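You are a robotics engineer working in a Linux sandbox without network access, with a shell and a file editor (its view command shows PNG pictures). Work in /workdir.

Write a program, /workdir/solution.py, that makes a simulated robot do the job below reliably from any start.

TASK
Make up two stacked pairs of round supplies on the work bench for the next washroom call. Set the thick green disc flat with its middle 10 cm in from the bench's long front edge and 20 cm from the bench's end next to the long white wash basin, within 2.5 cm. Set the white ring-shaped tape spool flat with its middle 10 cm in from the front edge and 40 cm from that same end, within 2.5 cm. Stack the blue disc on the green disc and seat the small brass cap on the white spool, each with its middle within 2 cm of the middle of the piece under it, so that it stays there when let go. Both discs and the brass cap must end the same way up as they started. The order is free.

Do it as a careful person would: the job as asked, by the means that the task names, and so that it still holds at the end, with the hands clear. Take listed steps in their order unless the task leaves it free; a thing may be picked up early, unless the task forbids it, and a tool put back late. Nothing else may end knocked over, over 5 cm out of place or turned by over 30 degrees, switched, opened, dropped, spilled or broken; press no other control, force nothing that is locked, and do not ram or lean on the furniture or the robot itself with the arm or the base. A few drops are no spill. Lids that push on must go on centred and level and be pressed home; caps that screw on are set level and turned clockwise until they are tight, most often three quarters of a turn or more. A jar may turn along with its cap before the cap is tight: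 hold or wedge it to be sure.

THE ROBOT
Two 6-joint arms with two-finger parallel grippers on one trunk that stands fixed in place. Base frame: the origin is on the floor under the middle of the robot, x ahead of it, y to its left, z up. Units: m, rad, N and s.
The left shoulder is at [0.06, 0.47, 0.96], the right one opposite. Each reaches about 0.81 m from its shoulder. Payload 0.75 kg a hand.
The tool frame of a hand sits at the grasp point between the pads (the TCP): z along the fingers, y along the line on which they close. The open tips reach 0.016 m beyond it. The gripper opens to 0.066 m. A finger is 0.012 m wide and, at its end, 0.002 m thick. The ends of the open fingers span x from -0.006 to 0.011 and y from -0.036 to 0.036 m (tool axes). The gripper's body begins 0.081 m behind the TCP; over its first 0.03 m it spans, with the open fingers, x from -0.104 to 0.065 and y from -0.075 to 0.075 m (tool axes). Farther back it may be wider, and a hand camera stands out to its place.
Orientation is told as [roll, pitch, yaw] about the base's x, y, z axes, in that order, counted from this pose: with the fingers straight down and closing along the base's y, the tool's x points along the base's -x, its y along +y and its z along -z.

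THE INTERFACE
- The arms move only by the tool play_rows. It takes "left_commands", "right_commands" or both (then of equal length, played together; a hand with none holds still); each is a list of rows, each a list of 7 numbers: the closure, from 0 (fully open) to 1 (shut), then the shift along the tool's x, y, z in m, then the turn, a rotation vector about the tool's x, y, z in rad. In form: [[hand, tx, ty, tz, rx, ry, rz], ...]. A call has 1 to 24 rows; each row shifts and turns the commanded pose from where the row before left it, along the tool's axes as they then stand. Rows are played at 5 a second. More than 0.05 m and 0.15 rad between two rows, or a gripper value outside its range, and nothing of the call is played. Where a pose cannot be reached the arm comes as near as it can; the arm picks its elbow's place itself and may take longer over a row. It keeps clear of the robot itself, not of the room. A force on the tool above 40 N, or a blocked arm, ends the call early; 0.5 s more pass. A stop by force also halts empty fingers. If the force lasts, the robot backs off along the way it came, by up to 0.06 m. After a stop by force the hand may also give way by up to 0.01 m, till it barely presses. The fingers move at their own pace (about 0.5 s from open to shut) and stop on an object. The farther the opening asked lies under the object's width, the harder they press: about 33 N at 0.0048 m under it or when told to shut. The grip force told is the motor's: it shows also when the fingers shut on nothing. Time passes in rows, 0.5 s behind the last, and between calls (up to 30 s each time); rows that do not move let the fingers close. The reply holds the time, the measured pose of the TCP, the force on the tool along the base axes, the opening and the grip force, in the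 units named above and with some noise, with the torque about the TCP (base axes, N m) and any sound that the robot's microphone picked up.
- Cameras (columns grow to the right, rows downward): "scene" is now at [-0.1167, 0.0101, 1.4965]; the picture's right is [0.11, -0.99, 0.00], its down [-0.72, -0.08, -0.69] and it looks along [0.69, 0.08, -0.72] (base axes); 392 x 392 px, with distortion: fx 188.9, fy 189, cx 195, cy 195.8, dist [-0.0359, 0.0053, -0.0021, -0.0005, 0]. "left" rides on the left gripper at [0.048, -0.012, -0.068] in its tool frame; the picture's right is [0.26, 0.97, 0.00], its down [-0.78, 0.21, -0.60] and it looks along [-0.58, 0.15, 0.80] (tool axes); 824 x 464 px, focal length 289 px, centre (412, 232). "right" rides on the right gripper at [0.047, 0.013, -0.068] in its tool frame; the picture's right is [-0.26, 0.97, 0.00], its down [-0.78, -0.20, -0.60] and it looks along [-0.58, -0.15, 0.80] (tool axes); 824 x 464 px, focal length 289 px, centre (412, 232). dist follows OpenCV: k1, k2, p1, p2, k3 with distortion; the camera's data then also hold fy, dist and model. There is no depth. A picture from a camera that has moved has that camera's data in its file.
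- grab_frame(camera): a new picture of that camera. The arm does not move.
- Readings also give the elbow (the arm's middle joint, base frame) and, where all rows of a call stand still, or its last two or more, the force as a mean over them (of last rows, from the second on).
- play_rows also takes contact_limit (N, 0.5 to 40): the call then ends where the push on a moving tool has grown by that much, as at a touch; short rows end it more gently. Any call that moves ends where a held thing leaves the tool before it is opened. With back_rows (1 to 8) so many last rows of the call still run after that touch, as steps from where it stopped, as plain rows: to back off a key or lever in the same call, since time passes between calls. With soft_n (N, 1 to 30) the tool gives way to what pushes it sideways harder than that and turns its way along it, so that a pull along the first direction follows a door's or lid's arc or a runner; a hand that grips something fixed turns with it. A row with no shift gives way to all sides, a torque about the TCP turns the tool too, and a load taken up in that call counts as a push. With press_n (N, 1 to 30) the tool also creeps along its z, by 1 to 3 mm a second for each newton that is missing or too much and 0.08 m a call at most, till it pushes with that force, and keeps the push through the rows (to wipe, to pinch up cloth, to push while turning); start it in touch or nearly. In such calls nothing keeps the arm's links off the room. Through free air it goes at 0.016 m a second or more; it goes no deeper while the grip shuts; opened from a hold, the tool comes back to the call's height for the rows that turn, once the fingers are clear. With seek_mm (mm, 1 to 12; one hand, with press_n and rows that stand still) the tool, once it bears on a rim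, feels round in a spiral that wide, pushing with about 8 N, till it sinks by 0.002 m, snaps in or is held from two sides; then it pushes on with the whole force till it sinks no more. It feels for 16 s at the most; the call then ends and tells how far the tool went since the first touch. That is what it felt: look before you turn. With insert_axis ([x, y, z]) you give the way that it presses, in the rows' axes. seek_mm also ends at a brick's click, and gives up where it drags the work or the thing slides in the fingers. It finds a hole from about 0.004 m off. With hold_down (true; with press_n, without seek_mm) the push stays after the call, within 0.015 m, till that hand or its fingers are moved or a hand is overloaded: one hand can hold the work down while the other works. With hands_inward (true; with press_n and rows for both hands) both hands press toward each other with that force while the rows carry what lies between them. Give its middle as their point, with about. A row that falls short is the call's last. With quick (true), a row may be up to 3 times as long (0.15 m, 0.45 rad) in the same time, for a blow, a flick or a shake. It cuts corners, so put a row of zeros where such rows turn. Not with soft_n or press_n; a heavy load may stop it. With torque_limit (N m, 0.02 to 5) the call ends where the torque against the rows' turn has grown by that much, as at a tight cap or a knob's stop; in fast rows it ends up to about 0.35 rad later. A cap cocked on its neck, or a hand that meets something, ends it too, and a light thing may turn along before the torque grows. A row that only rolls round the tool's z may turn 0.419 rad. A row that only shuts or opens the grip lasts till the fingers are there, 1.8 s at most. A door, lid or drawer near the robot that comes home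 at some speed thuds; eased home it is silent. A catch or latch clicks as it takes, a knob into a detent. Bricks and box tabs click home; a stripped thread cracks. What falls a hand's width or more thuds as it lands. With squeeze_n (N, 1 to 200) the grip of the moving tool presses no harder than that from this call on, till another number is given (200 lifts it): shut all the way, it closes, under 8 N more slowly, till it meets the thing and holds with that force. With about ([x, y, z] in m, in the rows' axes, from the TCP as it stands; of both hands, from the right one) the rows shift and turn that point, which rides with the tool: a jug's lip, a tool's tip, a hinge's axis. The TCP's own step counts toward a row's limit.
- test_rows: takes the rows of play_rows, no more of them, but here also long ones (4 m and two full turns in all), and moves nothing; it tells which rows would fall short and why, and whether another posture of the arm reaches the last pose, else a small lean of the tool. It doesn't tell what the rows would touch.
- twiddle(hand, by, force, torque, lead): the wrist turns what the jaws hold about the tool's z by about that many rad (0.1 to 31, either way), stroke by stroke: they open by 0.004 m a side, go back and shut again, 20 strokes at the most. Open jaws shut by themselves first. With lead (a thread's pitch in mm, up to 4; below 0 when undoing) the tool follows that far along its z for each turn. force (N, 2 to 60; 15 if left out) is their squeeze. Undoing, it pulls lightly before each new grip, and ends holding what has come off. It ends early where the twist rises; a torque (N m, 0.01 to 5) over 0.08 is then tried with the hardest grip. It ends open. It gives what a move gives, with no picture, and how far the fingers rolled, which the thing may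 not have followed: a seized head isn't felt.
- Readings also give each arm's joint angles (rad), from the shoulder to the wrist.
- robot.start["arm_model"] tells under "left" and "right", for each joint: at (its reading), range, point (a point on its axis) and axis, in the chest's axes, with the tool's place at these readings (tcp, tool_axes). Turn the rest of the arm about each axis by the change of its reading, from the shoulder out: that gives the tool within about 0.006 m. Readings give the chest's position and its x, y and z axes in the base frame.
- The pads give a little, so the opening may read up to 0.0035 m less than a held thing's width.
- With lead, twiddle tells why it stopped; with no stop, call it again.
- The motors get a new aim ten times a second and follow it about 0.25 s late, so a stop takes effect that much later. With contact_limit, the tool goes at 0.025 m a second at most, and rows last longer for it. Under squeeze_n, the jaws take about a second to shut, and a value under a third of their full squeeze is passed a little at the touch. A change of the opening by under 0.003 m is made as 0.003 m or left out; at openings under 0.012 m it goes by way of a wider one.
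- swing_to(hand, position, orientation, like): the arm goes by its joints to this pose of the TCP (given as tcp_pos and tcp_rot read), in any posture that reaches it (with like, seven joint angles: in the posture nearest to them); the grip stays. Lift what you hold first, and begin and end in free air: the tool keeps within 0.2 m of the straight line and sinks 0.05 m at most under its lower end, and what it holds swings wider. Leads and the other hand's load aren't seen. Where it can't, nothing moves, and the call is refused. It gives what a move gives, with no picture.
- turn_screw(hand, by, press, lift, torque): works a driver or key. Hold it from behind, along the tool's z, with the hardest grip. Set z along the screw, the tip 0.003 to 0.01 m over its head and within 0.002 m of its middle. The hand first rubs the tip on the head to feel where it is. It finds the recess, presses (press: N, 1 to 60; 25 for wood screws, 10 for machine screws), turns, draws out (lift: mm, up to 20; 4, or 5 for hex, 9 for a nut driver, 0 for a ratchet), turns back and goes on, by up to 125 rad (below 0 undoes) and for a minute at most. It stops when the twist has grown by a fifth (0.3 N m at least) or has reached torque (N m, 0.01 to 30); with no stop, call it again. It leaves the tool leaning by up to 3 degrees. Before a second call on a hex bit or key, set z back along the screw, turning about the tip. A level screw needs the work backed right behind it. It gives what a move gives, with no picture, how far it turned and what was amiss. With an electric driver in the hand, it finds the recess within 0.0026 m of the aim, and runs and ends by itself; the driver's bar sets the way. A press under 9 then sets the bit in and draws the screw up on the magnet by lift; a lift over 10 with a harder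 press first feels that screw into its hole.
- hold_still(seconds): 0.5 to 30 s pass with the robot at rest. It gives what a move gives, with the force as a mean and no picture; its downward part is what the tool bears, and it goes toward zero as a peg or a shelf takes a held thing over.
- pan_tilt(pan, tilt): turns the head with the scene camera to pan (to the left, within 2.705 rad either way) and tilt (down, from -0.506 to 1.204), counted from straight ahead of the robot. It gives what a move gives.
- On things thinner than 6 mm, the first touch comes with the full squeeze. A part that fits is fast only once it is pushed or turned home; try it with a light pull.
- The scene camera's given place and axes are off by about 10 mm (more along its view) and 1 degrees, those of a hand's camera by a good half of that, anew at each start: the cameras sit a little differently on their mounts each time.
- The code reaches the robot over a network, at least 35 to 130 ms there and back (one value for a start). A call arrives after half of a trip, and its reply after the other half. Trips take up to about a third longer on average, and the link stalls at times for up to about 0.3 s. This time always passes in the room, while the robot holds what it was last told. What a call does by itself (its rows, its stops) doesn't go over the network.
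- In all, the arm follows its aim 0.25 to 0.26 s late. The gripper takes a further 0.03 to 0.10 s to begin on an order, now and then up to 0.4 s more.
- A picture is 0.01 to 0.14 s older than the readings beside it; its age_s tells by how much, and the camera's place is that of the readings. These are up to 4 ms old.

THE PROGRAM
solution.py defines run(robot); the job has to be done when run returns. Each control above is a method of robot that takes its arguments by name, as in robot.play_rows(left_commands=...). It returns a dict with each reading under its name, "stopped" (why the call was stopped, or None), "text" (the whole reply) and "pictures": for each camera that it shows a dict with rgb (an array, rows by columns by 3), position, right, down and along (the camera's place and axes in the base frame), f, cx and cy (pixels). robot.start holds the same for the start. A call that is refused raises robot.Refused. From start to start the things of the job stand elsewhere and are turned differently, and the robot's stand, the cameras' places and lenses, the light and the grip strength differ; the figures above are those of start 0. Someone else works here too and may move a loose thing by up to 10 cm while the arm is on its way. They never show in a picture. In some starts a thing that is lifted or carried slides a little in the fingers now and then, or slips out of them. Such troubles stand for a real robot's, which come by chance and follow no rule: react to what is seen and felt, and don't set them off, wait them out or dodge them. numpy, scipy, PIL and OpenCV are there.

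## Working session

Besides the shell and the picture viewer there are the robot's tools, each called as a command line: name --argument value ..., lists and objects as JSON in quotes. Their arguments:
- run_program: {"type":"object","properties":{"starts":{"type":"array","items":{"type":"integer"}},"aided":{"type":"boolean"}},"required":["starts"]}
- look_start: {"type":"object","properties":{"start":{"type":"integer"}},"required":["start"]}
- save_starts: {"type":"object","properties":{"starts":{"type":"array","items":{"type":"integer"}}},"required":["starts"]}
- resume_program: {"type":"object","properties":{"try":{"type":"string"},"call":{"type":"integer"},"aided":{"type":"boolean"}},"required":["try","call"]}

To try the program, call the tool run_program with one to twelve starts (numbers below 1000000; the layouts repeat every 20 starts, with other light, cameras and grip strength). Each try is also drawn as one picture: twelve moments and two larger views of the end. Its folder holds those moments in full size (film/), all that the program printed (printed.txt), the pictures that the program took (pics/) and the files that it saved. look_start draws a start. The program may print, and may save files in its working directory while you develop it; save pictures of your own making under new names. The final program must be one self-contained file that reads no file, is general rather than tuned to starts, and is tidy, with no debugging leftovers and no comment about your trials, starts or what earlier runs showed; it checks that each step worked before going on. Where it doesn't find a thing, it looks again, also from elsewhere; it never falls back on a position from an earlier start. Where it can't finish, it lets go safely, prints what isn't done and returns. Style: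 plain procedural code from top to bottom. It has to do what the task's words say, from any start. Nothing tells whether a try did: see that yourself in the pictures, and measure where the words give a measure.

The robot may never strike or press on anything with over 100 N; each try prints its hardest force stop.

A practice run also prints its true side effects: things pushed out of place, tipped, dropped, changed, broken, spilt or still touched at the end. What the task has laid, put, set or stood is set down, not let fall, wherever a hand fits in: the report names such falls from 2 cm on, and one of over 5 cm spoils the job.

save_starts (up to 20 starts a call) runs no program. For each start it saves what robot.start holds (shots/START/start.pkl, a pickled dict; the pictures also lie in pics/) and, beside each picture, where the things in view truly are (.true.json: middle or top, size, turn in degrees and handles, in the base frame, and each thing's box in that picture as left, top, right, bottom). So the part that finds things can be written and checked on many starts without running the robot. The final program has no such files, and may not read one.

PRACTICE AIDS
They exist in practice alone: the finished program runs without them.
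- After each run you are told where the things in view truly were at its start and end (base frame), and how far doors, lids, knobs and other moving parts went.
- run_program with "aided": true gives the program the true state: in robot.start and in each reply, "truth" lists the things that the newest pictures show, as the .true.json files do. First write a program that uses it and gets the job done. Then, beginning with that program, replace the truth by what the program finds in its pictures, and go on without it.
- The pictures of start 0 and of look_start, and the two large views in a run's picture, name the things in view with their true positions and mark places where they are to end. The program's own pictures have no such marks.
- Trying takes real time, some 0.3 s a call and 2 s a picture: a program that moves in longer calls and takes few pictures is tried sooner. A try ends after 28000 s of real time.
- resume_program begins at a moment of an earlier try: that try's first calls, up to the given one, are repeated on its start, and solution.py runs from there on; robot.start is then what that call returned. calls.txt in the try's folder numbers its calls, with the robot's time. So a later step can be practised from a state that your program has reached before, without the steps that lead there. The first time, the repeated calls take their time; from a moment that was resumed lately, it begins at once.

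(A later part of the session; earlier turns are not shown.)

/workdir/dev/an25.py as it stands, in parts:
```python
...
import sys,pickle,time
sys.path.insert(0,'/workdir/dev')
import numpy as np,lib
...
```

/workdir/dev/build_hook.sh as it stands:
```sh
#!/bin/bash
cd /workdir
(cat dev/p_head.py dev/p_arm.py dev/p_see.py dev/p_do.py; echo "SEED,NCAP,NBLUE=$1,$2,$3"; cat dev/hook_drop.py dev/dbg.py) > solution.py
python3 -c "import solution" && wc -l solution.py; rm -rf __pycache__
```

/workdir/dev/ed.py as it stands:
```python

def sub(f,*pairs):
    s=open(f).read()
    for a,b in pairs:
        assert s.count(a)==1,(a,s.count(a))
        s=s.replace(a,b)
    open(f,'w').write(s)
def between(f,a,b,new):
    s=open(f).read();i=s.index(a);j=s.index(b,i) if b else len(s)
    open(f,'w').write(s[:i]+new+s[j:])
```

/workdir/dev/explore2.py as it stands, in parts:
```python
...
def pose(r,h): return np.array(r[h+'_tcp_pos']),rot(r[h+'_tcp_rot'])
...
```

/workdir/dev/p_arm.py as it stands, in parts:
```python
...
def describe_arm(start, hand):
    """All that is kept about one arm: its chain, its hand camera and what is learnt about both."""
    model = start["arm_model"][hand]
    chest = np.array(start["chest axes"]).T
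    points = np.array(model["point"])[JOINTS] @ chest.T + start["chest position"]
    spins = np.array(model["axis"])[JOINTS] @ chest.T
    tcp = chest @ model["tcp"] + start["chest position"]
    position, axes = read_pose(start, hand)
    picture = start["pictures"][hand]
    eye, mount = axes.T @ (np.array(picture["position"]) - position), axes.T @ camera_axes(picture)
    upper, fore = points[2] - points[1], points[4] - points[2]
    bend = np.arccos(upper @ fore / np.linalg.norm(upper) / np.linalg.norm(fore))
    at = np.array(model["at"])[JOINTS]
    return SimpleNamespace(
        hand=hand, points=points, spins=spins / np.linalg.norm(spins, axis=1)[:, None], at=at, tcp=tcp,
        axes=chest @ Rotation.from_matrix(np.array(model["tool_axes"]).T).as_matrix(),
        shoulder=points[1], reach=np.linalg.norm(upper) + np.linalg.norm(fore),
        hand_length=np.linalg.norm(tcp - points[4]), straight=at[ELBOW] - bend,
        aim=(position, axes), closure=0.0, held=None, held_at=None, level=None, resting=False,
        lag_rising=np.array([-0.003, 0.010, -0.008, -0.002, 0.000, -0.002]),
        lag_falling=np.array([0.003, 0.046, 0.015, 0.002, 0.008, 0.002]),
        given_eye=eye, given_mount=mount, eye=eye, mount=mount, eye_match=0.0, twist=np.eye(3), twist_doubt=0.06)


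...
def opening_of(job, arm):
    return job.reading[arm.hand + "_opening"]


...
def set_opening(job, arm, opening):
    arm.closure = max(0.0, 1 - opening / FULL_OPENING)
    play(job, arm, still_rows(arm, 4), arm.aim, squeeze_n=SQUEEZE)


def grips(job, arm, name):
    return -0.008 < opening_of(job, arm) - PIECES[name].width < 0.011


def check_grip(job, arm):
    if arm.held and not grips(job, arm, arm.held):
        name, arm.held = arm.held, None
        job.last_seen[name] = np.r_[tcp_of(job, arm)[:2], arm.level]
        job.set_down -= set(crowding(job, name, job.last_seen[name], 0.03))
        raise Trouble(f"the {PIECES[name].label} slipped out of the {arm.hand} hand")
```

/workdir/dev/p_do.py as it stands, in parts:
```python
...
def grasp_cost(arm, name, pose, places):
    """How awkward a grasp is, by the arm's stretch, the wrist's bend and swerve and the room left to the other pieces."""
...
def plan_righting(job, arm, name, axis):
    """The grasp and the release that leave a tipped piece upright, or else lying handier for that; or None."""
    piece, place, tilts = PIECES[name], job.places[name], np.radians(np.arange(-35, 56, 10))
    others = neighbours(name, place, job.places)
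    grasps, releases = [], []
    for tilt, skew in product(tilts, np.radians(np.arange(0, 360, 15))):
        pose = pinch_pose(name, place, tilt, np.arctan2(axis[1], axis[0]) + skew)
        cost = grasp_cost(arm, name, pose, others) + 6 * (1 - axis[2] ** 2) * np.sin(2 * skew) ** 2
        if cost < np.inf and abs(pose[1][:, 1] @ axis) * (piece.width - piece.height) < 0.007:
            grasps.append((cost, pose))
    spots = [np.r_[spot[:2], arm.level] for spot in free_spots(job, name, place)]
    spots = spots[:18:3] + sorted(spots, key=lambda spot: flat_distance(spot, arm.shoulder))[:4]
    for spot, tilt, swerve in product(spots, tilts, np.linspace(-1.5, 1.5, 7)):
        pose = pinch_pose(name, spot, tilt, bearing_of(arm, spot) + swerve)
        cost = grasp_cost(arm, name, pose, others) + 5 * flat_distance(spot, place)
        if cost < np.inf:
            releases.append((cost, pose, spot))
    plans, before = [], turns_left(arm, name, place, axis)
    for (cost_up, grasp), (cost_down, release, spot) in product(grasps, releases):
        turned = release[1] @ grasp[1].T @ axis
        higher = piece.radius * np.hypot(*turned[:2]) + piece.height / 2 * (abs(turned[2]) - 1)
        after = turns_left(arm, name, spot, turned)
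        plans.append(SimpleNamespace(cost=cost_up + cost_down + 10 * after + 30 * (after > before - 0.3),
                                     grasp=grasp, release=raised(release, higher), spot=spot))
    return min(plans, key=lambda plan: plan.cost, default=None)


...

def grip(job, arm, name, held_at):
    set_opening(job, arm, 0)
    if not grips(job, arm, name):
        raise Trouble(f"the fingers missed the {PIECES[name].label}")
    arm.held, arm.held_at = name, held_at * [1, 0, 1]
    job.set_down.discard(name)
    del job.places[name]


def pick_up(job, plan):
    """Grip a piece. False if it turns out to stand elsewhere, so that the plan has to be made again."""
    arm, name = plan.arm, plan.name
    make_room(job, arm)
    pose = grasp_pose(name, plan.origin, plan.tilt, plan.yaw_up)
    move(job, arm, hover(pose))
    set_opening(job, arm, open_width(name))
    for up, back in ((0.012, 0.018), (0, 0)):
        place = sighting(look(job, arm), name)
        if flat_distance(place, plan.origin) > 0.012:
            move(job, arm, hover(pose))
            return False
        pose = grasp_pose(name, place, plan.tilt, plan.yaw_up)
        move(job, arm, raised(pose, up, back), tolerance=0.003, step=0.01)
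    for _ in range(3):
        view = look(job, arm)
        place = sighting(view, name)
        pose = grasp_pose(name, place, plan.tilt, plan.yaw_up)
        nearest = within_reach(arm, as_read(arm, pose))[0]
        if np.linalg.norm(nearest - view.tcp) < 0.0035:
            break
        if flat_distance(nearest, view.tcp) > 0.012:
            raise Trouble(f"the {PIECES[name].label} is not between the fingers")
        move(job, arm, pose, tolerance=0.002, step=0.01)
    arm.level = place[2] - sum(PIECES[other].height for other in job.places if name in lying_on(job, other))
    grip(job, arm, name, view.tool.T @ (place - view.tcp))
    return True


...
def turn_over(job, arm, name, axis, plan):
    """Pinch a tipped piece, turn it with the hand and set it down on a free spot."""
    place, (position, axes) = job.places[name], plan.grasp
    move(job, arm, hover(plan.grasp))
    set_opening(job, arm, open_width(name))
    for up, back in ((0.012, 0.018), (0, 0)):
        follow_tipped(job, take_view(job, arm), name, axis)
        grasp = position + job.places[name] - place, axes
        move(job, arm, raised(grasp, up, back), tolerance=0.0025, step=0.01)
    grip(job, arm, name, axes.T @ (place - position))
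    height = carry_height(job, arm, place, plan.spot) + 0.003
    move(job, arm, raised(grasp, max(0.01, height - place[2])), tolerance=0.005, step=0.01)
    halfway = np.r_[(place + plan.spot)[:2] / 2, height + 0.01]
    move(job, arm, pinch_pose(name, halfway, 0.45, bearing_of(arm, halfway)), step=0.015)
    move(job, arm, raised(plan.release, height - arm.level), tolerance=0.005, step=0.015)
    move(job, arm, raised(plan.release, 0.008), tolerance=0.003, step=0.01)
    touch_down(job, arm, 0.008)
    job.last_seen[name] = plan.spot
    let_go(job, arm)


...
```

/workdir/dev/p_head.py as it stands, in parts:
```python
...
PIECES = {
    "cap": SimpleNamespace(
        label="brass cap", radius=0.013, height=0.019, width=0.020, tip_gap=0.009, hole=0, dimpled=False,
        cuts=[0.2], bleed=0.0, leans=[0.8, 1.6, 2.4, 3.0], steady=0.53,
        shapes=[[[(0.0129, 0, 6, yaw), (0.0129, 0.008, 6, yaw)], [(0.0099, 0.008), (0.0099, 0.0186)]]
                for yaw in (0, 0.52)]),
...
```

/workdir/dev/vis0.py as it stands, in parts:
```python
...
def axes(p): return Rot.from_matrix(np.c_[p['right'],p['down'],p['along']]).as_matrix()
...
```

run_program --starts '[1,3,9,12,2,7]' --aided true

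```text
start 1: the program ran to its end; ended at 525 s after 321 calls; force stops 0; side effects: none; picture: runs/022_start1/film.png
truly, at the start (base frame, m): rim block middle [0.635, -0.219, 0.871], turned 86.0 degrees; thread tape spool middle [0.578, 0.376, 0.867], turned -173.0 degrees; cistern tablet middle [0.603, -0.042, 0.869], turned -118.0 degrees; brass stop end middle [0.603, 0.239, 0.869], turned 93.0 degrees
truly, at the end (base frame, m): rim block middle [0.602, -0.111, 0.871], turned 88.0 degrees; thread tape spool middle [0.578, 0.376, 0.867], turned -173.0 degrees; cistern tablet middle [0.605, -0.11, 0.891], turned -121.0 degrees; brass stop end middle [0.603, 0.239, 0.869], turned 93.0 degrees
truly, parts that move: floor cleaner trigger turns from 0 (shut) to 20 (open) degrees: -0 at the start, -0 to -0 on the way, -0 at the end; kitchen scale tare button slides from 0 (shut) to 2 (open) mm: -0 at the start, -0 to -0 on the way, -0 at the end; glass cleaner trigger turns from 0 (shut) to 20 (open) degrees: -0 at the start, -0 to -0 on the way, -0 at the end; sprayer relief button slides from 0 (shut) to 4 (open) mm: -0 at the start, -0 to -0 on the way, -0 at the end
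Note: the green disc is not where it was.
DROP blue [27.5  8.1  0. ]
Note: the blue disc slipped out of the right hand.
Note: the blue disc has tipped.
Note: the blue disc has tipped.
Note: the blue disc slipped out of the right hand.
DROP blue [31.2 10.4  0. ]
Note: the blue disc slipped out of the right hand.
Note: the blue disc has tipped.
Note: the blue disc has tipped.
Both stacks are in place.

start 3: the program ran to its end; ended at 503 s after 295 calls; force stops 0; side effects: tablet0 tipped; picture: runs/022_start3/film.png
truly, at the start (base frame, m): rim block middle [0.645, -0.182, 0.871], turned 100.0 degrees; thread tape spool middle [0.553, 0.407, 0.867], turned 73.0 degrees; cistern tablet middle [0.6, 0.073, 0.869], turned 162.0 degrees; brass stop end middle [0.549, 0.272, 0.869], turned -47.0 degrees
truly, at the end (base frame, m): rim block middle [0.605, -0.059, 0.871], turned 111.0 degrees; thread tape spool middle [0.553, 0.407, 0.867], turned 73.0 degrees; cistern tablet middle [0.648, -0.085, 0.881], turned -159.0 degrees; brass stop end middle [0.549, 0.272, 0.869], turned -47.0 degrees
truly, parts that move: kitchen scale tare button slides from 0 (shut) to 2 (open) mm: -0 at the start, -0 to -0 on the way, -0 at the end; floor cleaner trigger turns from 0 (shut) to 20 (open) degrees: -0 at the start, -0 to -0 on the way, -0 at the end; glass cleaner trigger turns from 0 (shut) to 20 (open) degrees: -0 at the start, -0 to -0 on the way, -0 at the end
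Note: the blue disc is not where it was.
Note: the blue disc slipped out of the right hand.
Note: the blue disc has tipped.
Note: the blue disc slipped out of the right hand.
DROP blue [27.8 -8.7  0. ]
Note: the blue disc slipped out of the right hand.
Note: the blue disc has tipped.
Note: the blue disc is not upright.
Note: the blue disc has tipped.
Note: the blue disc is not upright.
Note: the blue disc has tipped.
Note: the blue disc is not upright.
Note: the blue disc has tipped.
Note: the blue disc is not upright.
Note: the blue disc has tipped.
Note: the blue disc is not upright.
Note: the blue disc has tipped.
Note: the blue disc is not upright.
Note: the blue disc has tipped.
Note: the blue disc is not upright.
Note: the blue disc has tipped.
Note: the blue disc is not upright.
Not in place: blue.

start 9: the program ran to its end; ended at 501 s after 300 calls; force stops 0; side effects: none; picture: runs/022_start9/film.png
truly, at the start (base frame, m): rim block middle [0.602, -0.168, 0.871], turned 151.0 degrees; thread tape spool middle [0.562, 0.294, 0.867], turned 74.0 degrees; cistern tablet middle [0.664, 0.03, 0.869], turned 115.0 degrees; brass stop end middle [0.56, 0.229, 0.869], turned -51.0 degrees
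truly, at the end (base frame, m): rim block middle [0.6, -0.063, 0.871], turned 174.0 degrees; thread tape spool middle [0.562, 0.294, 0.867], turned 74.0 degrees; cistern tablet middle [0.601, -0.063, 0.891], turned -123.0 degrees; brass stop end middle [0.56, 0.229, 0.869], turned -51.0 degrees
truly, parts that move: kitchen scale tare button slides from 0 (shut) to 2 (open) mm: -0 at the start, -0 to -0 on the way, -0 at the end; floor cleaner trigger turns from 0 (shut) to 20 (open) degrees: -0 at the start, -0 to -0 on the way, -0 at the end; glass cleaner trigger turns from 0 (shut) to 20 (open) degrees: -0 at the start, -0 to -0 on the way, -0 at the end; scrubber brush turns from 0 (shut) to 360 (open) degrees: 0 at the start, 0 to 0 on the way, 0 at the end; scrubber on-off key slides from 0 (shut) to 4 (open) mm: -0 at the start, -0 to -0 on the way, -0 at the end
DROP blue [23.4 19.9  0. ]
Note: the blue disc slipped out of the right hand.
Note: the blue disc has tipped.
Note: the blue disc has tipped.
Note: the blue disc has tipped.
DROP blue [-20.8  17.3   0. ]
Note: the blue disc slipped out of the left hand.
Note: the blue disc has tipped.
Note: the blue disc has tipped.
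Both stacks are in place.

start 12: the program ran to its end; ended at 531 s after 316 calls; force stops 0; side effects: none; picture: runs/022_start12/film.png
truly, at the start (base frame, m): rim block middle [0.533, -0.206, 0.871], turned -1.0 degrees; thread tape spool middle [0.557, 0.353, 0.867], turned 170.0 degrees; cistern tablet middle [0.601, -0.048, 0.869], turned -175.0 degrees; brass stop end middle [0.574, 0.202, 0.869], turned 150.0 degrees
truly, at the end (base frame, m): rim block middle [0.602, -0.109, 0.871], turned 4.0 degrees; thread tape spool middle [0.557, 0.353, 0.867], turned 170.0 degrees; cistern tablet middle [0.606, -0.108, 0.891], turned 140.0 degrees; brass stop end middle [0.574, 0.202, 0.869], turned 150.0 degrees
truly, parts that move: floor cleaner trigger turns from 0 (shut) to 20 (open) degrees: -0 at the start, -0 to -0 on the way, -0 at the end; kitchen scale tare button slides from 0 (shut) to 2 (open) mm: -0 at the start, -0 to -0 on the way, -0 at the end; glass cleaner trigger turns from 0 (shut) to 20 (open) degrees: -0 at the start, -0 to -0 on the way, -0 at the end; sprayer relief button slides from 0 (shut) to 4 (open) mm: -0 at the start, -0 to -0 on the way, -0 at the end
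DROP blue [15.2 28.6  0. ]
Note: the blue disc slipped out of the right hand.
Note: the blue disc has tipped.
Note: the blue disc has tipped.
DROP blue [28.  -3.6  0. ]
Note: the blue disc slipped out of the right hand.
Note: the blue disc has tipped.
Note: the blue disc has tipped.
Note: the blue disc slipped out of the right hand.
Note: the blue disc has tipped.
Note: the blue disc has tipped.
Both stacks are in place.

start 2: the program ran to its end; ended at 330 s after 207 calls; force stops 0; side effects: none; picture: runs/022_start2/film.png
truly, at the start (base frame, m): rim block middle [0.653, -0.339, 0.871], turned -1.0 degrees; thread tape spool middle [0.581, 0.205, 0.867], turned 88.0 degrees; cistern tablet middle [0.53, -0.207, 0.869], turned 130.0 degrees; brass stop end middle [0.552, 0.092, 0.869], turned 133.0 degrees
truly, at the end (base frame, m): rim block middle [0.595, -0.156, 0.871], turned 17.0 degrees; thread tape spool middle [0.581, 0.205, 0.867], turned 88.0 degrees; cistern tablet middle [0.596, -0.154, 0.891], turned 18.0 degrees; brass stop end middle [0.552, 0.092, 0.869], turned 133.0 degrees
truly, parts that move: floor cleaner trigger turns from 0 (shut) to 20 (open) degrees: -0 at the start, -0 to -0 on the way, -0 at the end; kitchen scale tare button slides from 0 (shut) to 2 (open) mm: -0 at the start, -0 to -0 on the way, -0 at the end; glass cleaner trigger turns from 0 (shut) to 20 (open) degrees: -0 at the start, -0 to -0 on the way, -0 at the end
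DROP blue [-2.2 30.5  0. ]
Note: the blue disc slipped out of the right hand.
Note: the blue disc has tipped.
Note: the blue disc has tipped.
DROP blue [33.7  4.   0. ]
Note: the blue disc slipped out of the right hand.
Note: the blue disc has tipped.
Both stacks are in place.

start 7: the program ran to its end; ended at 427 s after 234 calls; force stops 0; side effects: tablet0 tipped; picture: runs/022_start7/film.png
truly, at the start (base frame, m): rim block middle [0.58, -0.254, 0.871], turned -157.0 degrees; work bench top [0.877, 0.5, 0.86], turned -90.0 degrees; thread tape spool middle [0.615, 0.332, 0.867], turned 7.0 degrees; cistern tablet middle [0.528, 0.009, 0.869], turned 130.0 degrees; brass stop end middle [0.587, 0.157, 0.869], turned -101.0 degrees
truly, at the end (base frame, m): rim block middle [0.602, -0.111, 0.871], turned -144.0 degrees; thread tape spool middle [0.615, 0.332, 0.867], turned 7.0 degrees; cistern tablet middle [0.587, -0.053, 0.881], turned -117.0 degrees; brass stop end middle [0.587, 0.157, 0.869], turned -101.0 degrees
truly, parts that move: floor cleaner trigger turns from 0 (shut) to 20 (open) degrees: -0 at the start, -0 to -0 on the way, -0 at the end; kitchen scale tare button slides from 0 (shut) to 2 (open) mm: -0 at the start, -0 to -0 on the way, -0 at the end; glass cleaner trigger turns from 0 (shut) to 20 (open) degrees: -0 at the start, -0 to -0 on the way, -0 at the end
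Note: the blue disc slipped out of the right hand.
DROP blue [-7.4 26.3  0. ]
Note: the blue disc slipped out of the right hand.
Note: the blue disc has tipped.
Note: the blue disc is not upright.
Note: the blue disc has tipped.
Note: the blue disc is not upright.
Note: the blue disc has tipped.
Note: the blue disc is not upright.
Note: the blue disc has tipped.
Note: the blue disc is not upright.
Note: the blue disc has tipped.
Note: the blue disc is not upright.
Note: the blue disc has tipped.
Note: the blue disc is not upright.
Note: the blue disc has tipped.
Note: the blue disc is not upright.
Note: the blue disc has tipped.
Note: the blue disc is not upright.
Note: the blue disc has tipped.
Note: the blue disc is not upright.
Note: the blue disc has tipped.
Note: the blue disc is not upright.
Not in place: blue.
```

```bash
cd /workdir; for s in 1 3 7 9 12 2; do echo == $s; grep -E "^(PRINT|TIPPED|RIGHTING|PLAN)|STOP" runs/022_start$s/trace.txt | grep -v "has tipped" | cut -c1-200 | head -22; done
```

```text
== 1
PLAN ('green', 'right', array([ 631.1, -224.5,  861.9]), array([ 604.9, -112.8,  862.6]), None, 'tilt 30 yaw 23 33 cost 0.7')
PRINT Note: the green disc is not where it was.
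PLAN ('green', 'right', array([ 667.2, -135.5,  860.9]), array([ 604.9, -112.8,  862.6]), None, 'tilt 40 yaw 29 33 cost 3.0')
PLAN ('blue', 'left', array([606.9, -43.4, 858.1]), array([551.2, -31.9, 862.6]), None, 'tilt 50 yaw -43 -46 cost 10.1')
PLAN ('blue', 'right', array([551.2, -31.9, 858.3]), array([ 609.4, -113.8,  880.3]), 'green', 'tilt 30 yaw 42 33 cost 1.2')
PRINT DROP blue [27.5  8.1  0. ]
PRINT Note: the blue disc slipped out of the right hand.
RIGHTING ('right', 'up', 'tilt 45 yaw 30', 'down', 'tilt -35 yaw 112', array([ 548. , -231.9,  857.2]), 'cost 39.3', 'lean after 100')
TIPPED? blue [ 556.2 -224.2  881.3] ['84/113 0.98', '83/112 0.97', '82/111 0.98'] 1.6s truth [([0.553, -0.227, 0.881], 97, 27.0)]
RIGHTING ('right', 'up', 'tilt -35 yaw -68', 'down', 'tilt 55 yaw 12', array([571.2, -32.2, 857.2]), 'cost 10.3', 'lean after 7')
PLAN ('blue', 'right', array([569.4, -31.8, 859. ]), array([ 604. , -114.6,  880.7]), 'green', 'tilt 35 yaw 41 33 cost 1.7')
PRINT Note: the blue disc slipped out of the right hand.
PLAN ('blue', 'right', array([569. , -36.6, 859.2]), array([ 605.2, -113.7,  881.1]), 'green', 'tilt 35 yaw 25 33 cost 1.8')
PRINT DROP blue [31.2 10.4  0. ]
PRINT Note: the blue disc slipped out of the right hand.
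RIGHTING ('right', 'up', 'tilt 45 yaw 15', 'down', 'tilt -35 yaw 112', array([ 548. , -231.9,  857.4]), 'cost 36.6', 'lean after 100')
TIPPED? blue [ 543.5 -231.5  880.9] ['84/119 0.97', '83/118 0.99', '82/118 0.98'] 2.6s truth [([0.54, -0.234, 0.881], 97, -146.0)]
RIGHTING ('right', 'up', 'tilt -35 yaw -61', 'down', 'tilt 55 yaw 13', array([571.5, -12.2, 857.4]), 'cost 10.1', 'lean after 7')
PLAN ('blue', 'right', array([567. , -12.8, 858.9]), array([ 604.6, -114.1,  880.4]), 'green', 'tilt 35 yaw 42 33 cost 2.2')
PLAN None
PRINT Both stacks are in place.
== 3
PLAN ('green', 'right', array([ 644.6, -186.2,  864.9]), array([605.5, -62.2, 862.4]), None, 'tilt 35 yaw 26 37 cost 2.1')
PLAN ('blue', 'left', array([606.2,  74.7, 859.3]), array([551.2,  38.1, 862.4]), None, 'tilt 35 yaw -36 -41 cost 1.7')
PLAN ('blue', 'right', array([550.2,  37.4, 859.8]), array([608.3, -60.1, 883.3]), 'green', 'tilt 40 yaw 46 37 cost 4.1')
PRINT Note: the blue disc is not where it was.
PLAN ('blue', 'right', array([542.9, -34.6, 863.4]), array([607.3, -62.7, 885.5]), 'green', 'tilt 40 yaw 27 37 cost 2.9')
  151.7 move r [601.5 -67.1 916. ]  err [ 1.6 -0.6 -0.5] elb 0.98 j4 0.0 j5 0.68 F [7.7, 5.6, 1.4] op 0.0 STOP stopped in row 7 (right hand): the held thing left the tool; the comma 
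PRINT Note: the blue disc slipped out of the right hand.
TIPPED? blue [578.6 -77.9 883.4] ['52/-150 0.84', '51/-148 0.85', '51/-153 0.90'] 2.4s truth [([0.575, -0.08, 0.881], 51, 153.0)]
RIGHTING ('right', 'up', 'tilt 45 yaw 30', 'down', 'tilt 15 yaw 34', array([ 550. , -141.9,  861.4]), 'cost 3.1', 'lean after 21')
PLAN ('blue', 'right', array([ 553.5, -144.2,  863. ]), array([607.8, -63.8, 885.1]), 'green', 'tilt 40 yaw 33 37 cost 2.7')
  228.4 move r [ 544.  -146.3  916. ]  err [-0.9 -0.1 -0.4] elb 1.56 j4 0.0 j5 0.45 F [-0.1, -1.2, -0.3] op 0.0086 STOP stopped in row 6 (right hand): the held thing left the tool; the comma 
PRINT Note: the blue disc slipped out of the right hand.
PLAN ('blue', 'right', array([ 544.8, -150.1,  862.7]), array([608. , -64. , 884.4]), 'green', 'tilt 40 yaw 33 37 cost 2.7')
PRINT DROP blue [27.8 -8.7  0. ]
PRINT Note: the blue disc slipped out of the right hand.
TIPPED? blue [651.2 -81.8 883. ] ['84/102 0.98', '82/101 0.97', '82/101 0.86'] 2.0s truth [([0.648, -0.085, 0.881], 97, -159.0)]
RIGHTING None
PRINT Note: the blue disc is not upright.
TIPPED? blue [651.3 -82.5 883.1] ['97/-77 0.97', '97/-78 0.98', '98/-79 0.95'] 2.6s truth [([0.648, -0.085, 0.881], 97, -159.0)]
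RIGHTING None
PRINT Note: the blue disc is not upright.
TIPPED? blue [651.4 -82.4 883.1] ['97/-77 0.98', '97/-78 0.98', '98/-79 0.97'] 2.4s truth [([0.648, -0.085, 0.881], 97, -159.0)]
== 7
PLAN ('green', 'right', array([ 582.1, -257.6,  861.6]), array([ 607.8, -113.1,  860.9]), None, 'tilt 30 yaw 22 33 cost 0.8')
PLAN ('blue', 'right', array([534. ,   5.6, 856.7]), array([ 607. , -114.7,  879.9]), 'green', 'tilt 35 yaw 45 33 cost 1.7')
   81.9 move r [527.8  -3.5 909.5]  err [1.2 2.  5.9] elb 0.93 j4 0.0 j5 0.83 F [-0.4, 0.3, 0.3] op 0.0034 STOP stopped in row 6 (right hand): the held thing left the tool; the comma 
PRINT Note: the blue disc slipped out of the right hand.
PLAN ('blue', 'right', array([534.3,  -3.8, 858.5]), array([ 609.5, -117. ,  879.9]), 'green', 'tilt 35 yaw 45 33 cost 1.5')
PRINT DROP blue [-7.4 26.3  0. ]
PRINT Note: the blue disc slipped out of the right hand.
TIPPED? blue [592.2 -51.7 879.2] ['99/117 0.94', '98/115 0.95', '97/115 0.99'] 1.2s truth [([0.587, -0.053, 0.881], 97, -117.0)]
RIGHTING None
PRINT Note: the blue disc is not upright.
TIPPED? blue [592.3 -53.9 879. ] ['82/-63 0.97', '83/-64 0.99', '83/-64 0.99'] 2.6s truth [([0.587, -0.053, 0.881], 97, -117.0)]
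RIGHTING None
PRINT Note: the blue disc is not upright.
TIPPED? blue [592.1 -53.1 879. ] ['98/117 0.96', '97/115 0.99', '97/116 0.98'] 2.5s truth [([0.587, -0.053, 0.881], 97, -117.0)]
RIGHTING None
PRINT Note: the blue disc is not upright.
TIPPED? blue [592.3 -53.7 879. ] ['82/-63 0.96', '83/-64 0.99', '83/-65 0.99'] 2.5s truth [([0.587, -0.053, 0.881], 97, -117.0)]
RIGHTING None
PRINT Note: the blue disc is not upright.
TIPPED? blue [591.8 -53.2 878.9] ['98/117 0.95', '97/116 0.99', '97/115 0.98'] 2.3s truth [([0.587, -0.053, 0.881], 97, -117.0)]
RIGHTING None
PRINT Note: the blue disc is not upright.
== 9
PLAN ('blue', 'left', array([661.7,  28.9, 868.3]), array([546.2,  41.5, 865.5]), None, 'tilt 50 yaw -36 -11 cost 9.1')
PLAN ('green', 'right', array([ 605.9, -170.7,  864.4]), array([600.3, -59. , 865.5]), None, 'tilt 35 yaw 29 37 cost 1.6')
PLAN ('green', 'right', array([ 663. , -210.6,  866.3]), array([600.3, -59. , 865.5]), None, 'tilt 35 yaw 23 37 cost 1.6')
PLAN ('blue', 'right', array([547.8,  45.3, 864.3]), array([601.3, -60.5, 887.7]), 'green', 'tilt 40 yaw 47 37 cost 3.8')
PRINT DROP blue [23.4 19.9  0. ]
PRINT Note: the blue disc slipped out of the right hand.
RIGHTING None
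RIGHTING ('left', 'up', 'tilt 55 yaw -45', 'down', 'tilt -35 yaw 80', array([549.5, 421.4, 866.1]), 'cost 23.7', 'lean after 90')
TIPPED? blue [551.9 414.7 883.6] ['97/-101 1.00', '97/-101 0.99', '99/-102 0.97'] 2.0s truth [([0.551, 0.414, 0.881], 97, -18.0)]
RIGHTING ('left', 'up', 'tilt -35 yaw -101', 'down', 'tilt 55 yaw -63', array([589.5, 421.1, 866.1]), 'cost 8.1', 'lean after 7')
PLAN ('green', 'right', array([602.1, -68.6, 865.4]), array([600.3, -59. , 865.5]), None, 'tilt 35 yaw 37 37 cost 1.7')
PLAN ('blue', 'left', array([589.6, 421.9, 865.5]), array([600.8, -59.3, 887.9]), 'green', 'tilt 55 yaw 40 -44 cost 12.1')
PRINT DROP blue [-20.8  17.3   0. ]
PRINT Note: the blue disc slipped out of the left hand.
RIGHTING ('right', 'up', 'tilt 55 yaw 15', 'down', 'tilt -25 yaw 117', array([ 544.2, -178.5,  865.4]), 'cost 37.8', 'lean after 100')
TIPPED? blue [ 544.8 -183.4  885. ] ['84/124 0.97', '83/122 0.99', '81/123 0.98'] 2.4s truth [([0.543, -0.187, 0.881], 97, -6.0)]
RIGHTING ('right', 'up', 'tilt -15 yaw -57', 'down', 'tilt 55 yaw 58', array([ 644.6, -139.4,  865.4]), 'cost 16.5', 'lean after 27')
PLAN ('blue', 'right', array([ 640.5, -142.7,  865.6]), array([601.4, -59.7, 886.6]), 'green', 'tilt 35 yaw 29 37 cost 1.9')
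PLAN None
PRINT Both stacks are in place.
== 12
PLAN ('blue', 'right', array([606.6, -45.9, 862.1]), array([547.8, -29.1, 864.2]), None, 'tilt 40 yaw 38 42 cost 2.8')
PLAN ('green', 'right', array([ 535.6, -206.1,  865.2]), array([ 602.1, -109.5,  864.2]), None, 'tilt 30 yaw 29 34 cost 0.7')
PLAN ('blue', 'right', array([551.5, -26.6, 863.5]), array([ 604.6, -107.6,  886.1]), 'green', 'tilt 30 yaw 42 34 cost 1.1')
PRINT DROP blue [15.2 28.6  0. ]
PRINT Note: the blue disc slipped out of the right hand.
RIGHTING ('right', 'up', 'tilt 45 yaw 30', 'down', 'tilt -35 yaw -60', array([ 546.1, -229.1,  864.3]), 'cost 39.8', 'lean after 100')
TIPPED? blue [ 540.1 -225.7  885.3] ['98/120 0.96', '97/119 0.99', '97/118 1.00'] 2.3s truth [([0.538, -0.228, 0.881], 97, 31.0)]
RIGHTING ('right', 'up', 'tilt -35 yaw 119', 'down', 'tilt 55 yaw 15', array([548. ,  -9.1, 864.3]), 'cost 8.8', 'lean after 7')
PLAN ('blue', 'right', array([543.3,  -8.3, 865.6]), array([ 602.8, -108.2,  887. ]), 'green', 'tilt 30 yaw 44 34 cost 1.3')
PRINT DROP blue [28.  -3.6  0. ]
PRINT Note: the blue disc slipped out of the right hand.
RIGHTING ('right', 'up', 'tilt 45 yaw 15', 'down', 'tilt -35 yaw -60', array([ 546.1, -229.1,  864.4]), 'cost 39.3', 'lean after 100')
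TIPPED? blue [ 545.5 -222.5  885.9] ['97/125 0.97', '98/124 1.00', '97/123 0.99'] 2.1s truth [([0.543, -0.224, 0.881], 97, -141.0)]
RIGHTING ('right', 'up', 'tilt -35 yaw 124', 'down', 'tilt 55 yaw 16', array([548.1,  10.9, 864.4]), 'cost 8.5', 'lean after 7')
  351.4 move r [ 542.4 -109.4  930.8]  err [ -1.5 -61.3 -12.8] elb 0.82 j4 -0.3 j5 1.48 F [-13.5, -10.2, -3.6] op 0.0134 STOP stopped in row 12 (right hand): the held thing left the tool; the comm 
PRINT Note: the blue disc slipped out of the right hand.
TIPPED? blue [ 571.6 -185.   885.9] ['99/108 0.97', '94/109 0.98', '96/106 0.98'] 1.5s truth [([0.569, -0.188, 0.881], 97, -167.0)]
RIGHTING ('right', 'up', 'tilt 35 yaw 93', 'down', 'tilt 45 yaw 84', array([ 546.1, -229.1,  864.4]), 'cost 24.6', 'lean after 87')
TIPPED? blue [ 554.6 -222.4  884.9] ['101/86 0.98', '98/85 0.98', '96/86 0.99'] 1.4s truth [([0.551, -0.226, 0.881], 97, 167.0)]
RIGHTING ('right', 'up', 'tilt -5 yaw 85', 'down', 'tilt 55 yaw 16', array([548.1,  10.9, 864.4]), 'cost 17.6', 'lean after 38')
PLAN ('blue', 'right', array([536. ,   3.8, 856.3]), array([ 599.8, -114.4,  878.2]), 'green', 'tilt 35 yaw 45 33 cost 1.5')
PLAN None
== 2
PLAN ('green', 'right', array([ 648.6, -338.1,  865.5]), array([ 601.6, -157. ,  861.8]), None, 'tilt 20 yaw 13 30 cost 0.1')
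PLAN ('blue', 'right', array([ 530.5, -208. ,  862.7]), array([ 601.1, -155.8,  884.3]), 'green', 'tilt 25 yaw 29 30 cost 0.2')
PRINT DROP blue [-2.2 30.5  0. ]
PRINT Note: the blue disc slipped out of the right hand.
RIGHTING ('right', 'up', 'tilt 55 yaw -30', 'down', 'tilt -35 yaw -64', array([ 546.2, -276.9,  861.5]), 'cost 27.0', 'lean after 90')
TIPPED? blue [ 552.6 -270.6  886.7] ['98/119 0.95', '97/117 0.98', '97/118 0.98'] 2.3s truth [([0.55, -0.268, 0.881], 97, 27.0)]
RIGHTING ('right', 'up', 'tilt -35 yaw 118', 'down', 'tilt 55 yaw 9', array([586.9, -57. , 861.5]), 'cost 8.0', 'lean after 7')
PLAN ('blue', 'right', array([587. , -53.3, 861.9]), array([ 600.9, -158.3,  882.8]), 'green', 'tilt 35 yaw 38 30 cost 1.5')
PRINT DROP blue [33.7  4.   0. ]
PRINT Note: the blue disc slipped out of the right hand.
TIPPED? blue [ 636.5 -152.2  885. ] ['42/8 0.94', '42/7 0.96', '36/10 0.95'] 2.4s truth [([0.634, -0.151, 0.88], 42, -81.0)]
RIGHTING ('right', 'up', 'tilt 35 yaw 8', 'down', 'tilt 55 yaw 79', array([ 646.3, -237.2,  862.5]), 'cost 6.0', 'lean after 20')
PLAN ('blue', 'right', array([ 649.2, -236.4,  860.6]), array([ 598. , -156.8,  883.8]), 'green', 'tilt 25 yaw 22 30 cost 0.2')
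PLAN None
PRINT Both stacks are in place.
```

```bash
cd /workdir; cat > /tmp/e8.py <<'EOF'
import sys; sys.path.insert(0,'/workdir/dev')
from ed import *
sub('dev/p_arm.py',
 ("""def grips(job, arm, name):
    return -0.008 < opening_of(job, arm) - PIECES[name].width < 0.011


def check_grip(job, arm):
    if arm.held and not grips(job, arm, arm.held):
""","""def check_grip(job, arm):
    if arm.held and opening_of(job, arm) < arm.least_opening:
"""),
 ("held=None, held_at=None, level=None,","held=None, held_at=None, least_opening=0.0, level=None,"),
)
sub('dev/p_do.py',
 ("""def grip(job, arm, name, held_at):
    set_opening(job, arm, 0)
    if not grips(job, arm, name):
""","""def grip(job, arm, name, held_at, least_width):
    set_opening(job, arm, 0)
    arm.least_opening = least_width - 0.008
    if not arm.least_opening < opening_of(job, arm) < PIECES[name].width + 0.011:
"""),
 ("view.tool.T @ (place - view.tcp))\n    return True","view.tool.T @ (place - view.tcp), PIECES[name].width)\n    return True"),
 ("grip(job, arm, name, axes.T @ (place - position))","grip(job, arm, name, axes.T @ (place - position), PIECES[name].height)"),
 ("""        cost = grasp_cost(arm, name, pose, others) + 6 * (1 - axis[2] ** 2) * np.sin(2 * skew) ** 2
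        if cost < np.inf and abs(pose[1][:, 1] @ axis) * (piece.width - piece.height) < 0.007:
""","""        endwise = (pose[1][:, 1] @ axis) ** 2
        cost = grasp_cost(arm, name, pose, others) + 30 * endwise * (1 - endwise) * piece.width / piece.height
        if cost < np.inf:
"""),
)
EOF
python3 /tmp/e8.py; dev/build_hook.sh 2 0 2
```

```text
1395 solution.py
```

run_program --starts '[3,7,4,8,11,13]' --aided true

```text
start 3: the program ran to its end; ended at 390 s after 240 calls; force stops 0; side effects: tablet0 tipped; picture: runs/023_start3/film.png
truly, at the start (base frame, m): rim block middle [0.645, -0.182, 0.871], turned 100.0 degrees; thread tape spool middle [0.553, 0.407, 0.867], turned 73.0 degrees; cistern tablet middle [0.6, 0.073, 0.869], turned 162.0 degrees; brass stop end middle [0.549, 0.272, 0.869], turned -47.0 degrees
truly, at the end (base frame, m): rim block middle [0.597, -0.06, 0.871], turned 110.0 degrees; thread tape spool middle [0.553, 0.407, 0.867], turned 73.0 degrees; cistern tablet middle [0.539, -0.104, 0.881], turned 12.0 degrees; brass stop end middle [0.549, 0.272, 0.869], turned -47.0 degrees
truly, parts that move: kitchen scale tare button slides from 0 (shut) to 2 (open) mm: -0 at the start, -0 to -0 on the way, -0 at the end; floor cleaner trigger turns from 0 (shut) to 20 (open) degrees: -0 at the start, -0 to -0 on the way, -0 at the end; glass cleaner trigger turns from 0 (shut) to 20 (open) degrees: -0 at the start, -0 to -0 on the way, -0 at the end
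Note: the blue disc slipped out of the left hand.
DROP blue [27.8 -8.7  0. ]
DROP blue [  0.2 -27.8   0. ]
Note: the blue disc is not where it was.
Not in place: blue.

start 7: the program ran to its end; ended at 279 s after 179 calls; force stops 0; side effects: tablet0 tipped; picture: runs/023_start7/film.png
truly, at the start (base frame, m): rim block middle [0.58, -0.254, 0.871], turned -157.0 degrees; work bench top [0.877, 0.5, 0.86], turned -90.0 degrees; thread tape spool middle [0.615, 0.332, 0.867], turned 7.0 degrees; cistern tablet middle [0.528, 0.009, 0.869], turned 130.0 degrees; brass stop end middle [0.587, 0.157, 0.869], turned -101.0 degrees
truly, at the end (base frame, m): rim block middle [0.602, -0.108, 0.871], turned -144.0 degrees; thread tape spool middle [0.615, 0.332, 0.867], turned 7.0 degrees; cistern tablet middle [0.583, -0.166, 0.881], turned -166.0 degrees; brass stop end middle [0.587, 0.157, 0.869], turned -101.0 degrees
truly, parts that move: floor cleaner trigger turns from 0 (shut) to 20 (open) degrees: -0 at the start, -0 to -0 on the way, -0 at the end; kitchen scale tare button slides from 0 (shut) to 2 (open) mm: -0 at the start, -0 to -0 on the way, -0 at the end; glass cleaner trigger turns from 0 (shut) to 20 (open) degrees: -0 at the start, -0 to -0 on the way, -0 at the end
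DROP blue [-7.4 26.3  0. ]
DROP blue [  4.7 -32.5   0. ]
Note: the blue disc is not where it was.
Not in place: blue.

start 4: the program ran to its end; ended at 136 s after 77 calls; force stops 0; side effects: none; picture: runs/023_start4/film.png
truly, at the start (base frame, m): rim block middle [0.53, -0.173, 0.871], turned -141.0 degrees; thread tape spool middle [0.563, 0.418, 0.867], turned 44.0 degrees; cistern tablet middle [0.617, 0.024, 0.869], turned -22.0 degrees; brass stop end middle [0.583, 0.311, 0.869], turned 19.0 degrees; hygiene swab middle [0.76, -0.143, 0.865], turned 180.0 degrees
truly, at the end (base frame, m): rim block middle [0.605, -0.057, 0.871], turned -138.0 degrees; thread tape spool middle [0.563, 0.418, 0.867], turned 44.0 degrees; cistern tablet middle [0.726, 0.011, 0.869], turned -22.0 degrees; brass stop end middle [0.583, 0.311, 0.869], turned 19.0 degrees
truly, parts that move: kitchen scale tare button slides from 0 (shut) to 2 (open) mm: -0 at the start, -0 to -0 on the way, -0 at the end; floor cleaner trigger turns from 0 (shut) to 20 (open) degrees: -0 at the start, -0 to -0 on the way, -0 at the end; glass cleaner trigger turns from 0 (shut) to 20 (open) degrees: -0 at the start, -0 to -0 on the way, -0 at the end
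Note: the fingers missed the blue disc.
Not in place: blue.

start 8: the program ran to its end; ended at 128 s after 64 calls; force stops 0; side effects: none; picture: runs/023_start8/film.png
truly, at the start (base frame, m): rim block middle [0.646, -0.194, 0.871], turned 2.0 degrees; thread tape spool middle [0.583, 0.262, 0.867], turned 116.0 degrees; cistern tablet middle [0.66, -0.005, 0.869], turned 18.0 degrees; brass stop end middle [0.568, 0.144, 0.869], turned 99.0 degrees
truly, at the end (base frame, m): rim block middle [0.598, -0.108, 0.871], turned 11.0 degrees; thread tape spool middle [0.583, 0.262, 0.867], turned 116.0 degrees; cistern tablet middle [0.739, -0.047, 0.869], turned 14.0 degrees; brass stop end middle [0.568, 0.144, 0.869], turned 99.0 degrees
truly, parts that move: floor cleaner trigger turns from 0 (shut) to 20 (open) degrees: -0 at the start, -0 to -0 on the way, -0 at the end; kitchen scale tare button slides from 0 (shut) to 2 (open) mm: -0 at the start, -0 to -0 on the way, -0 at the end; glass cleaner trigger turns from 0 (shut) to 20 (open) degrees: -0 at the start, -0 to -0 on the way, -0 at the end
Not in place: blue.

start 11: the program ran to its end; ended at 881 s after 522 calls; force stops 0; side effects: none; picture: runs/023_start11/film.png
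truly, at the start (base frame, m): rim block middle [0.536, -0.174, 0.871], turned 99.0 degrees; thread tape spool middle [0.577, 0.373, 0.867], turned -62.0 degrees; cistern tablet middle [0.678, 0.056, 0.869], turned -30.0 degrees; brass stop end middle [0.57, 0.28, 0.869], turned -168.0 degrees
truly, at the end (base frame, m): rim block middle [0.605, -0.062, 0.871], turned 114.0 degrees; thread tape spool middle [0.577, 0.373, 0.867], turned -62.0 degrees; cistern tablet middle [0.605, -0.06, 0.891], turned -58.0 degrees; brass stop end middle [0.57, 0.28, 0.869], turned -168.0 degrees
truly, parts that move: kitchen scale tare button slides from 0 (shut) to 2 (open) mm: -0 at the start, -0 to -0 on the way, -0 at the end; floor cleaner trigger turns from 0 (shut) to 20 (open) degrees: -0 at the start, -0 to -0 on the way, -0 at the end; glass cleaner trigger turns from 0 (shut) to 20 (open) degrees: -0 at the start, -0 to -0 on the way, -0 at the end
DROP blue [-8.6 31.1  0. ]
Note: the green disc slipped out of the right hand.
DROP blue [  6.8 -27.5   0. ]
Note: the blue disc is not to be seen on the green disc.
Note: the blue disc has tipped.
Note: the blue disc has tipped.
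Note: the blue disc has tipped.
Note: the blue disc has tipped.
Note: the blue disc has tipped.
Note: the blue disc is not upright.
Note: the blue disc has tipped.
Note: the blue disc slipped out of the right hand.
Note: the blue disc slipped out of the right hand.
Note: the blue disc slipped out of the right hand.
Both stacks are in place.

start 13: the program ran to its end; ended at 490 s after 293 calls; force stops 2, the hardest at 40 N; side effects: tablet0 tipped; picture: runs/023_start13/film.png
truly, at the start (base frame, m): rim block middle [0.6, -0.166, 0.871], turned -58.0 degrees; thread tape spool middle [0.569, 0.253, 0.867], turned -80.0 degrees; cistern tablet middle [0.549, 0.029, 0.869], turned 106.0 degrees; brass stop end middle [0.552, 0.14, 0.869], turned 177.0 degrees
truly, at the end (base frame, m): rim block middle [0.612, -0.054, 0.871], turned -49.0 degrees; thread tape spool middle [0.569, 0.253, 0.867], turned -80.0 degrees; cistern tablet middle [0.69, -0.013, 0.869], turned 176.0 degrees; brass stop end middle [0.552, 0.14, 0.869], turned 177.0 degrees
truly, parts that move: kitchen scale tare button slides from 0 (shut) to 2 (open) mm: -0 at the start, -0 to -0 on the way, -0 at the end; floor cleaner trigger turns from 0 (shut) to 20 (open) degrees: -0 at the start, -0 to -0 on the way, -0 at the end; glass cleaner trigger turns from 0 (shut) to 20 (open) degrees: -0 at the start, -0 to -0 on the way, -0 at the end
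Note: the green disc is not where it was.
Note: the green disc is not where it was.
Note: the green disc is not where it was.
Note: the green disc is not where it was.
Note: the green disc is not where it was.
DROP blue [27.6  7.9  0. ]
Note: the left hand stays 0.042 m off its way.
Note: the blue disc has tipped.
Note: the blue disc is not upright.
Note: the blue disc has tipped.
Note: the blue disc is not upright.
Note: the blue disc has tipped.
Note: the blue disc is not upright.
Note: the blue disc has tipped.
Note: the blue disc is not upright.
Note: the blue disc has tipped.
Note: the blue disc is not upright.
Note: the blue disc has tipped.
Note: the blue disc is not upright.
Not in place: blue.
```

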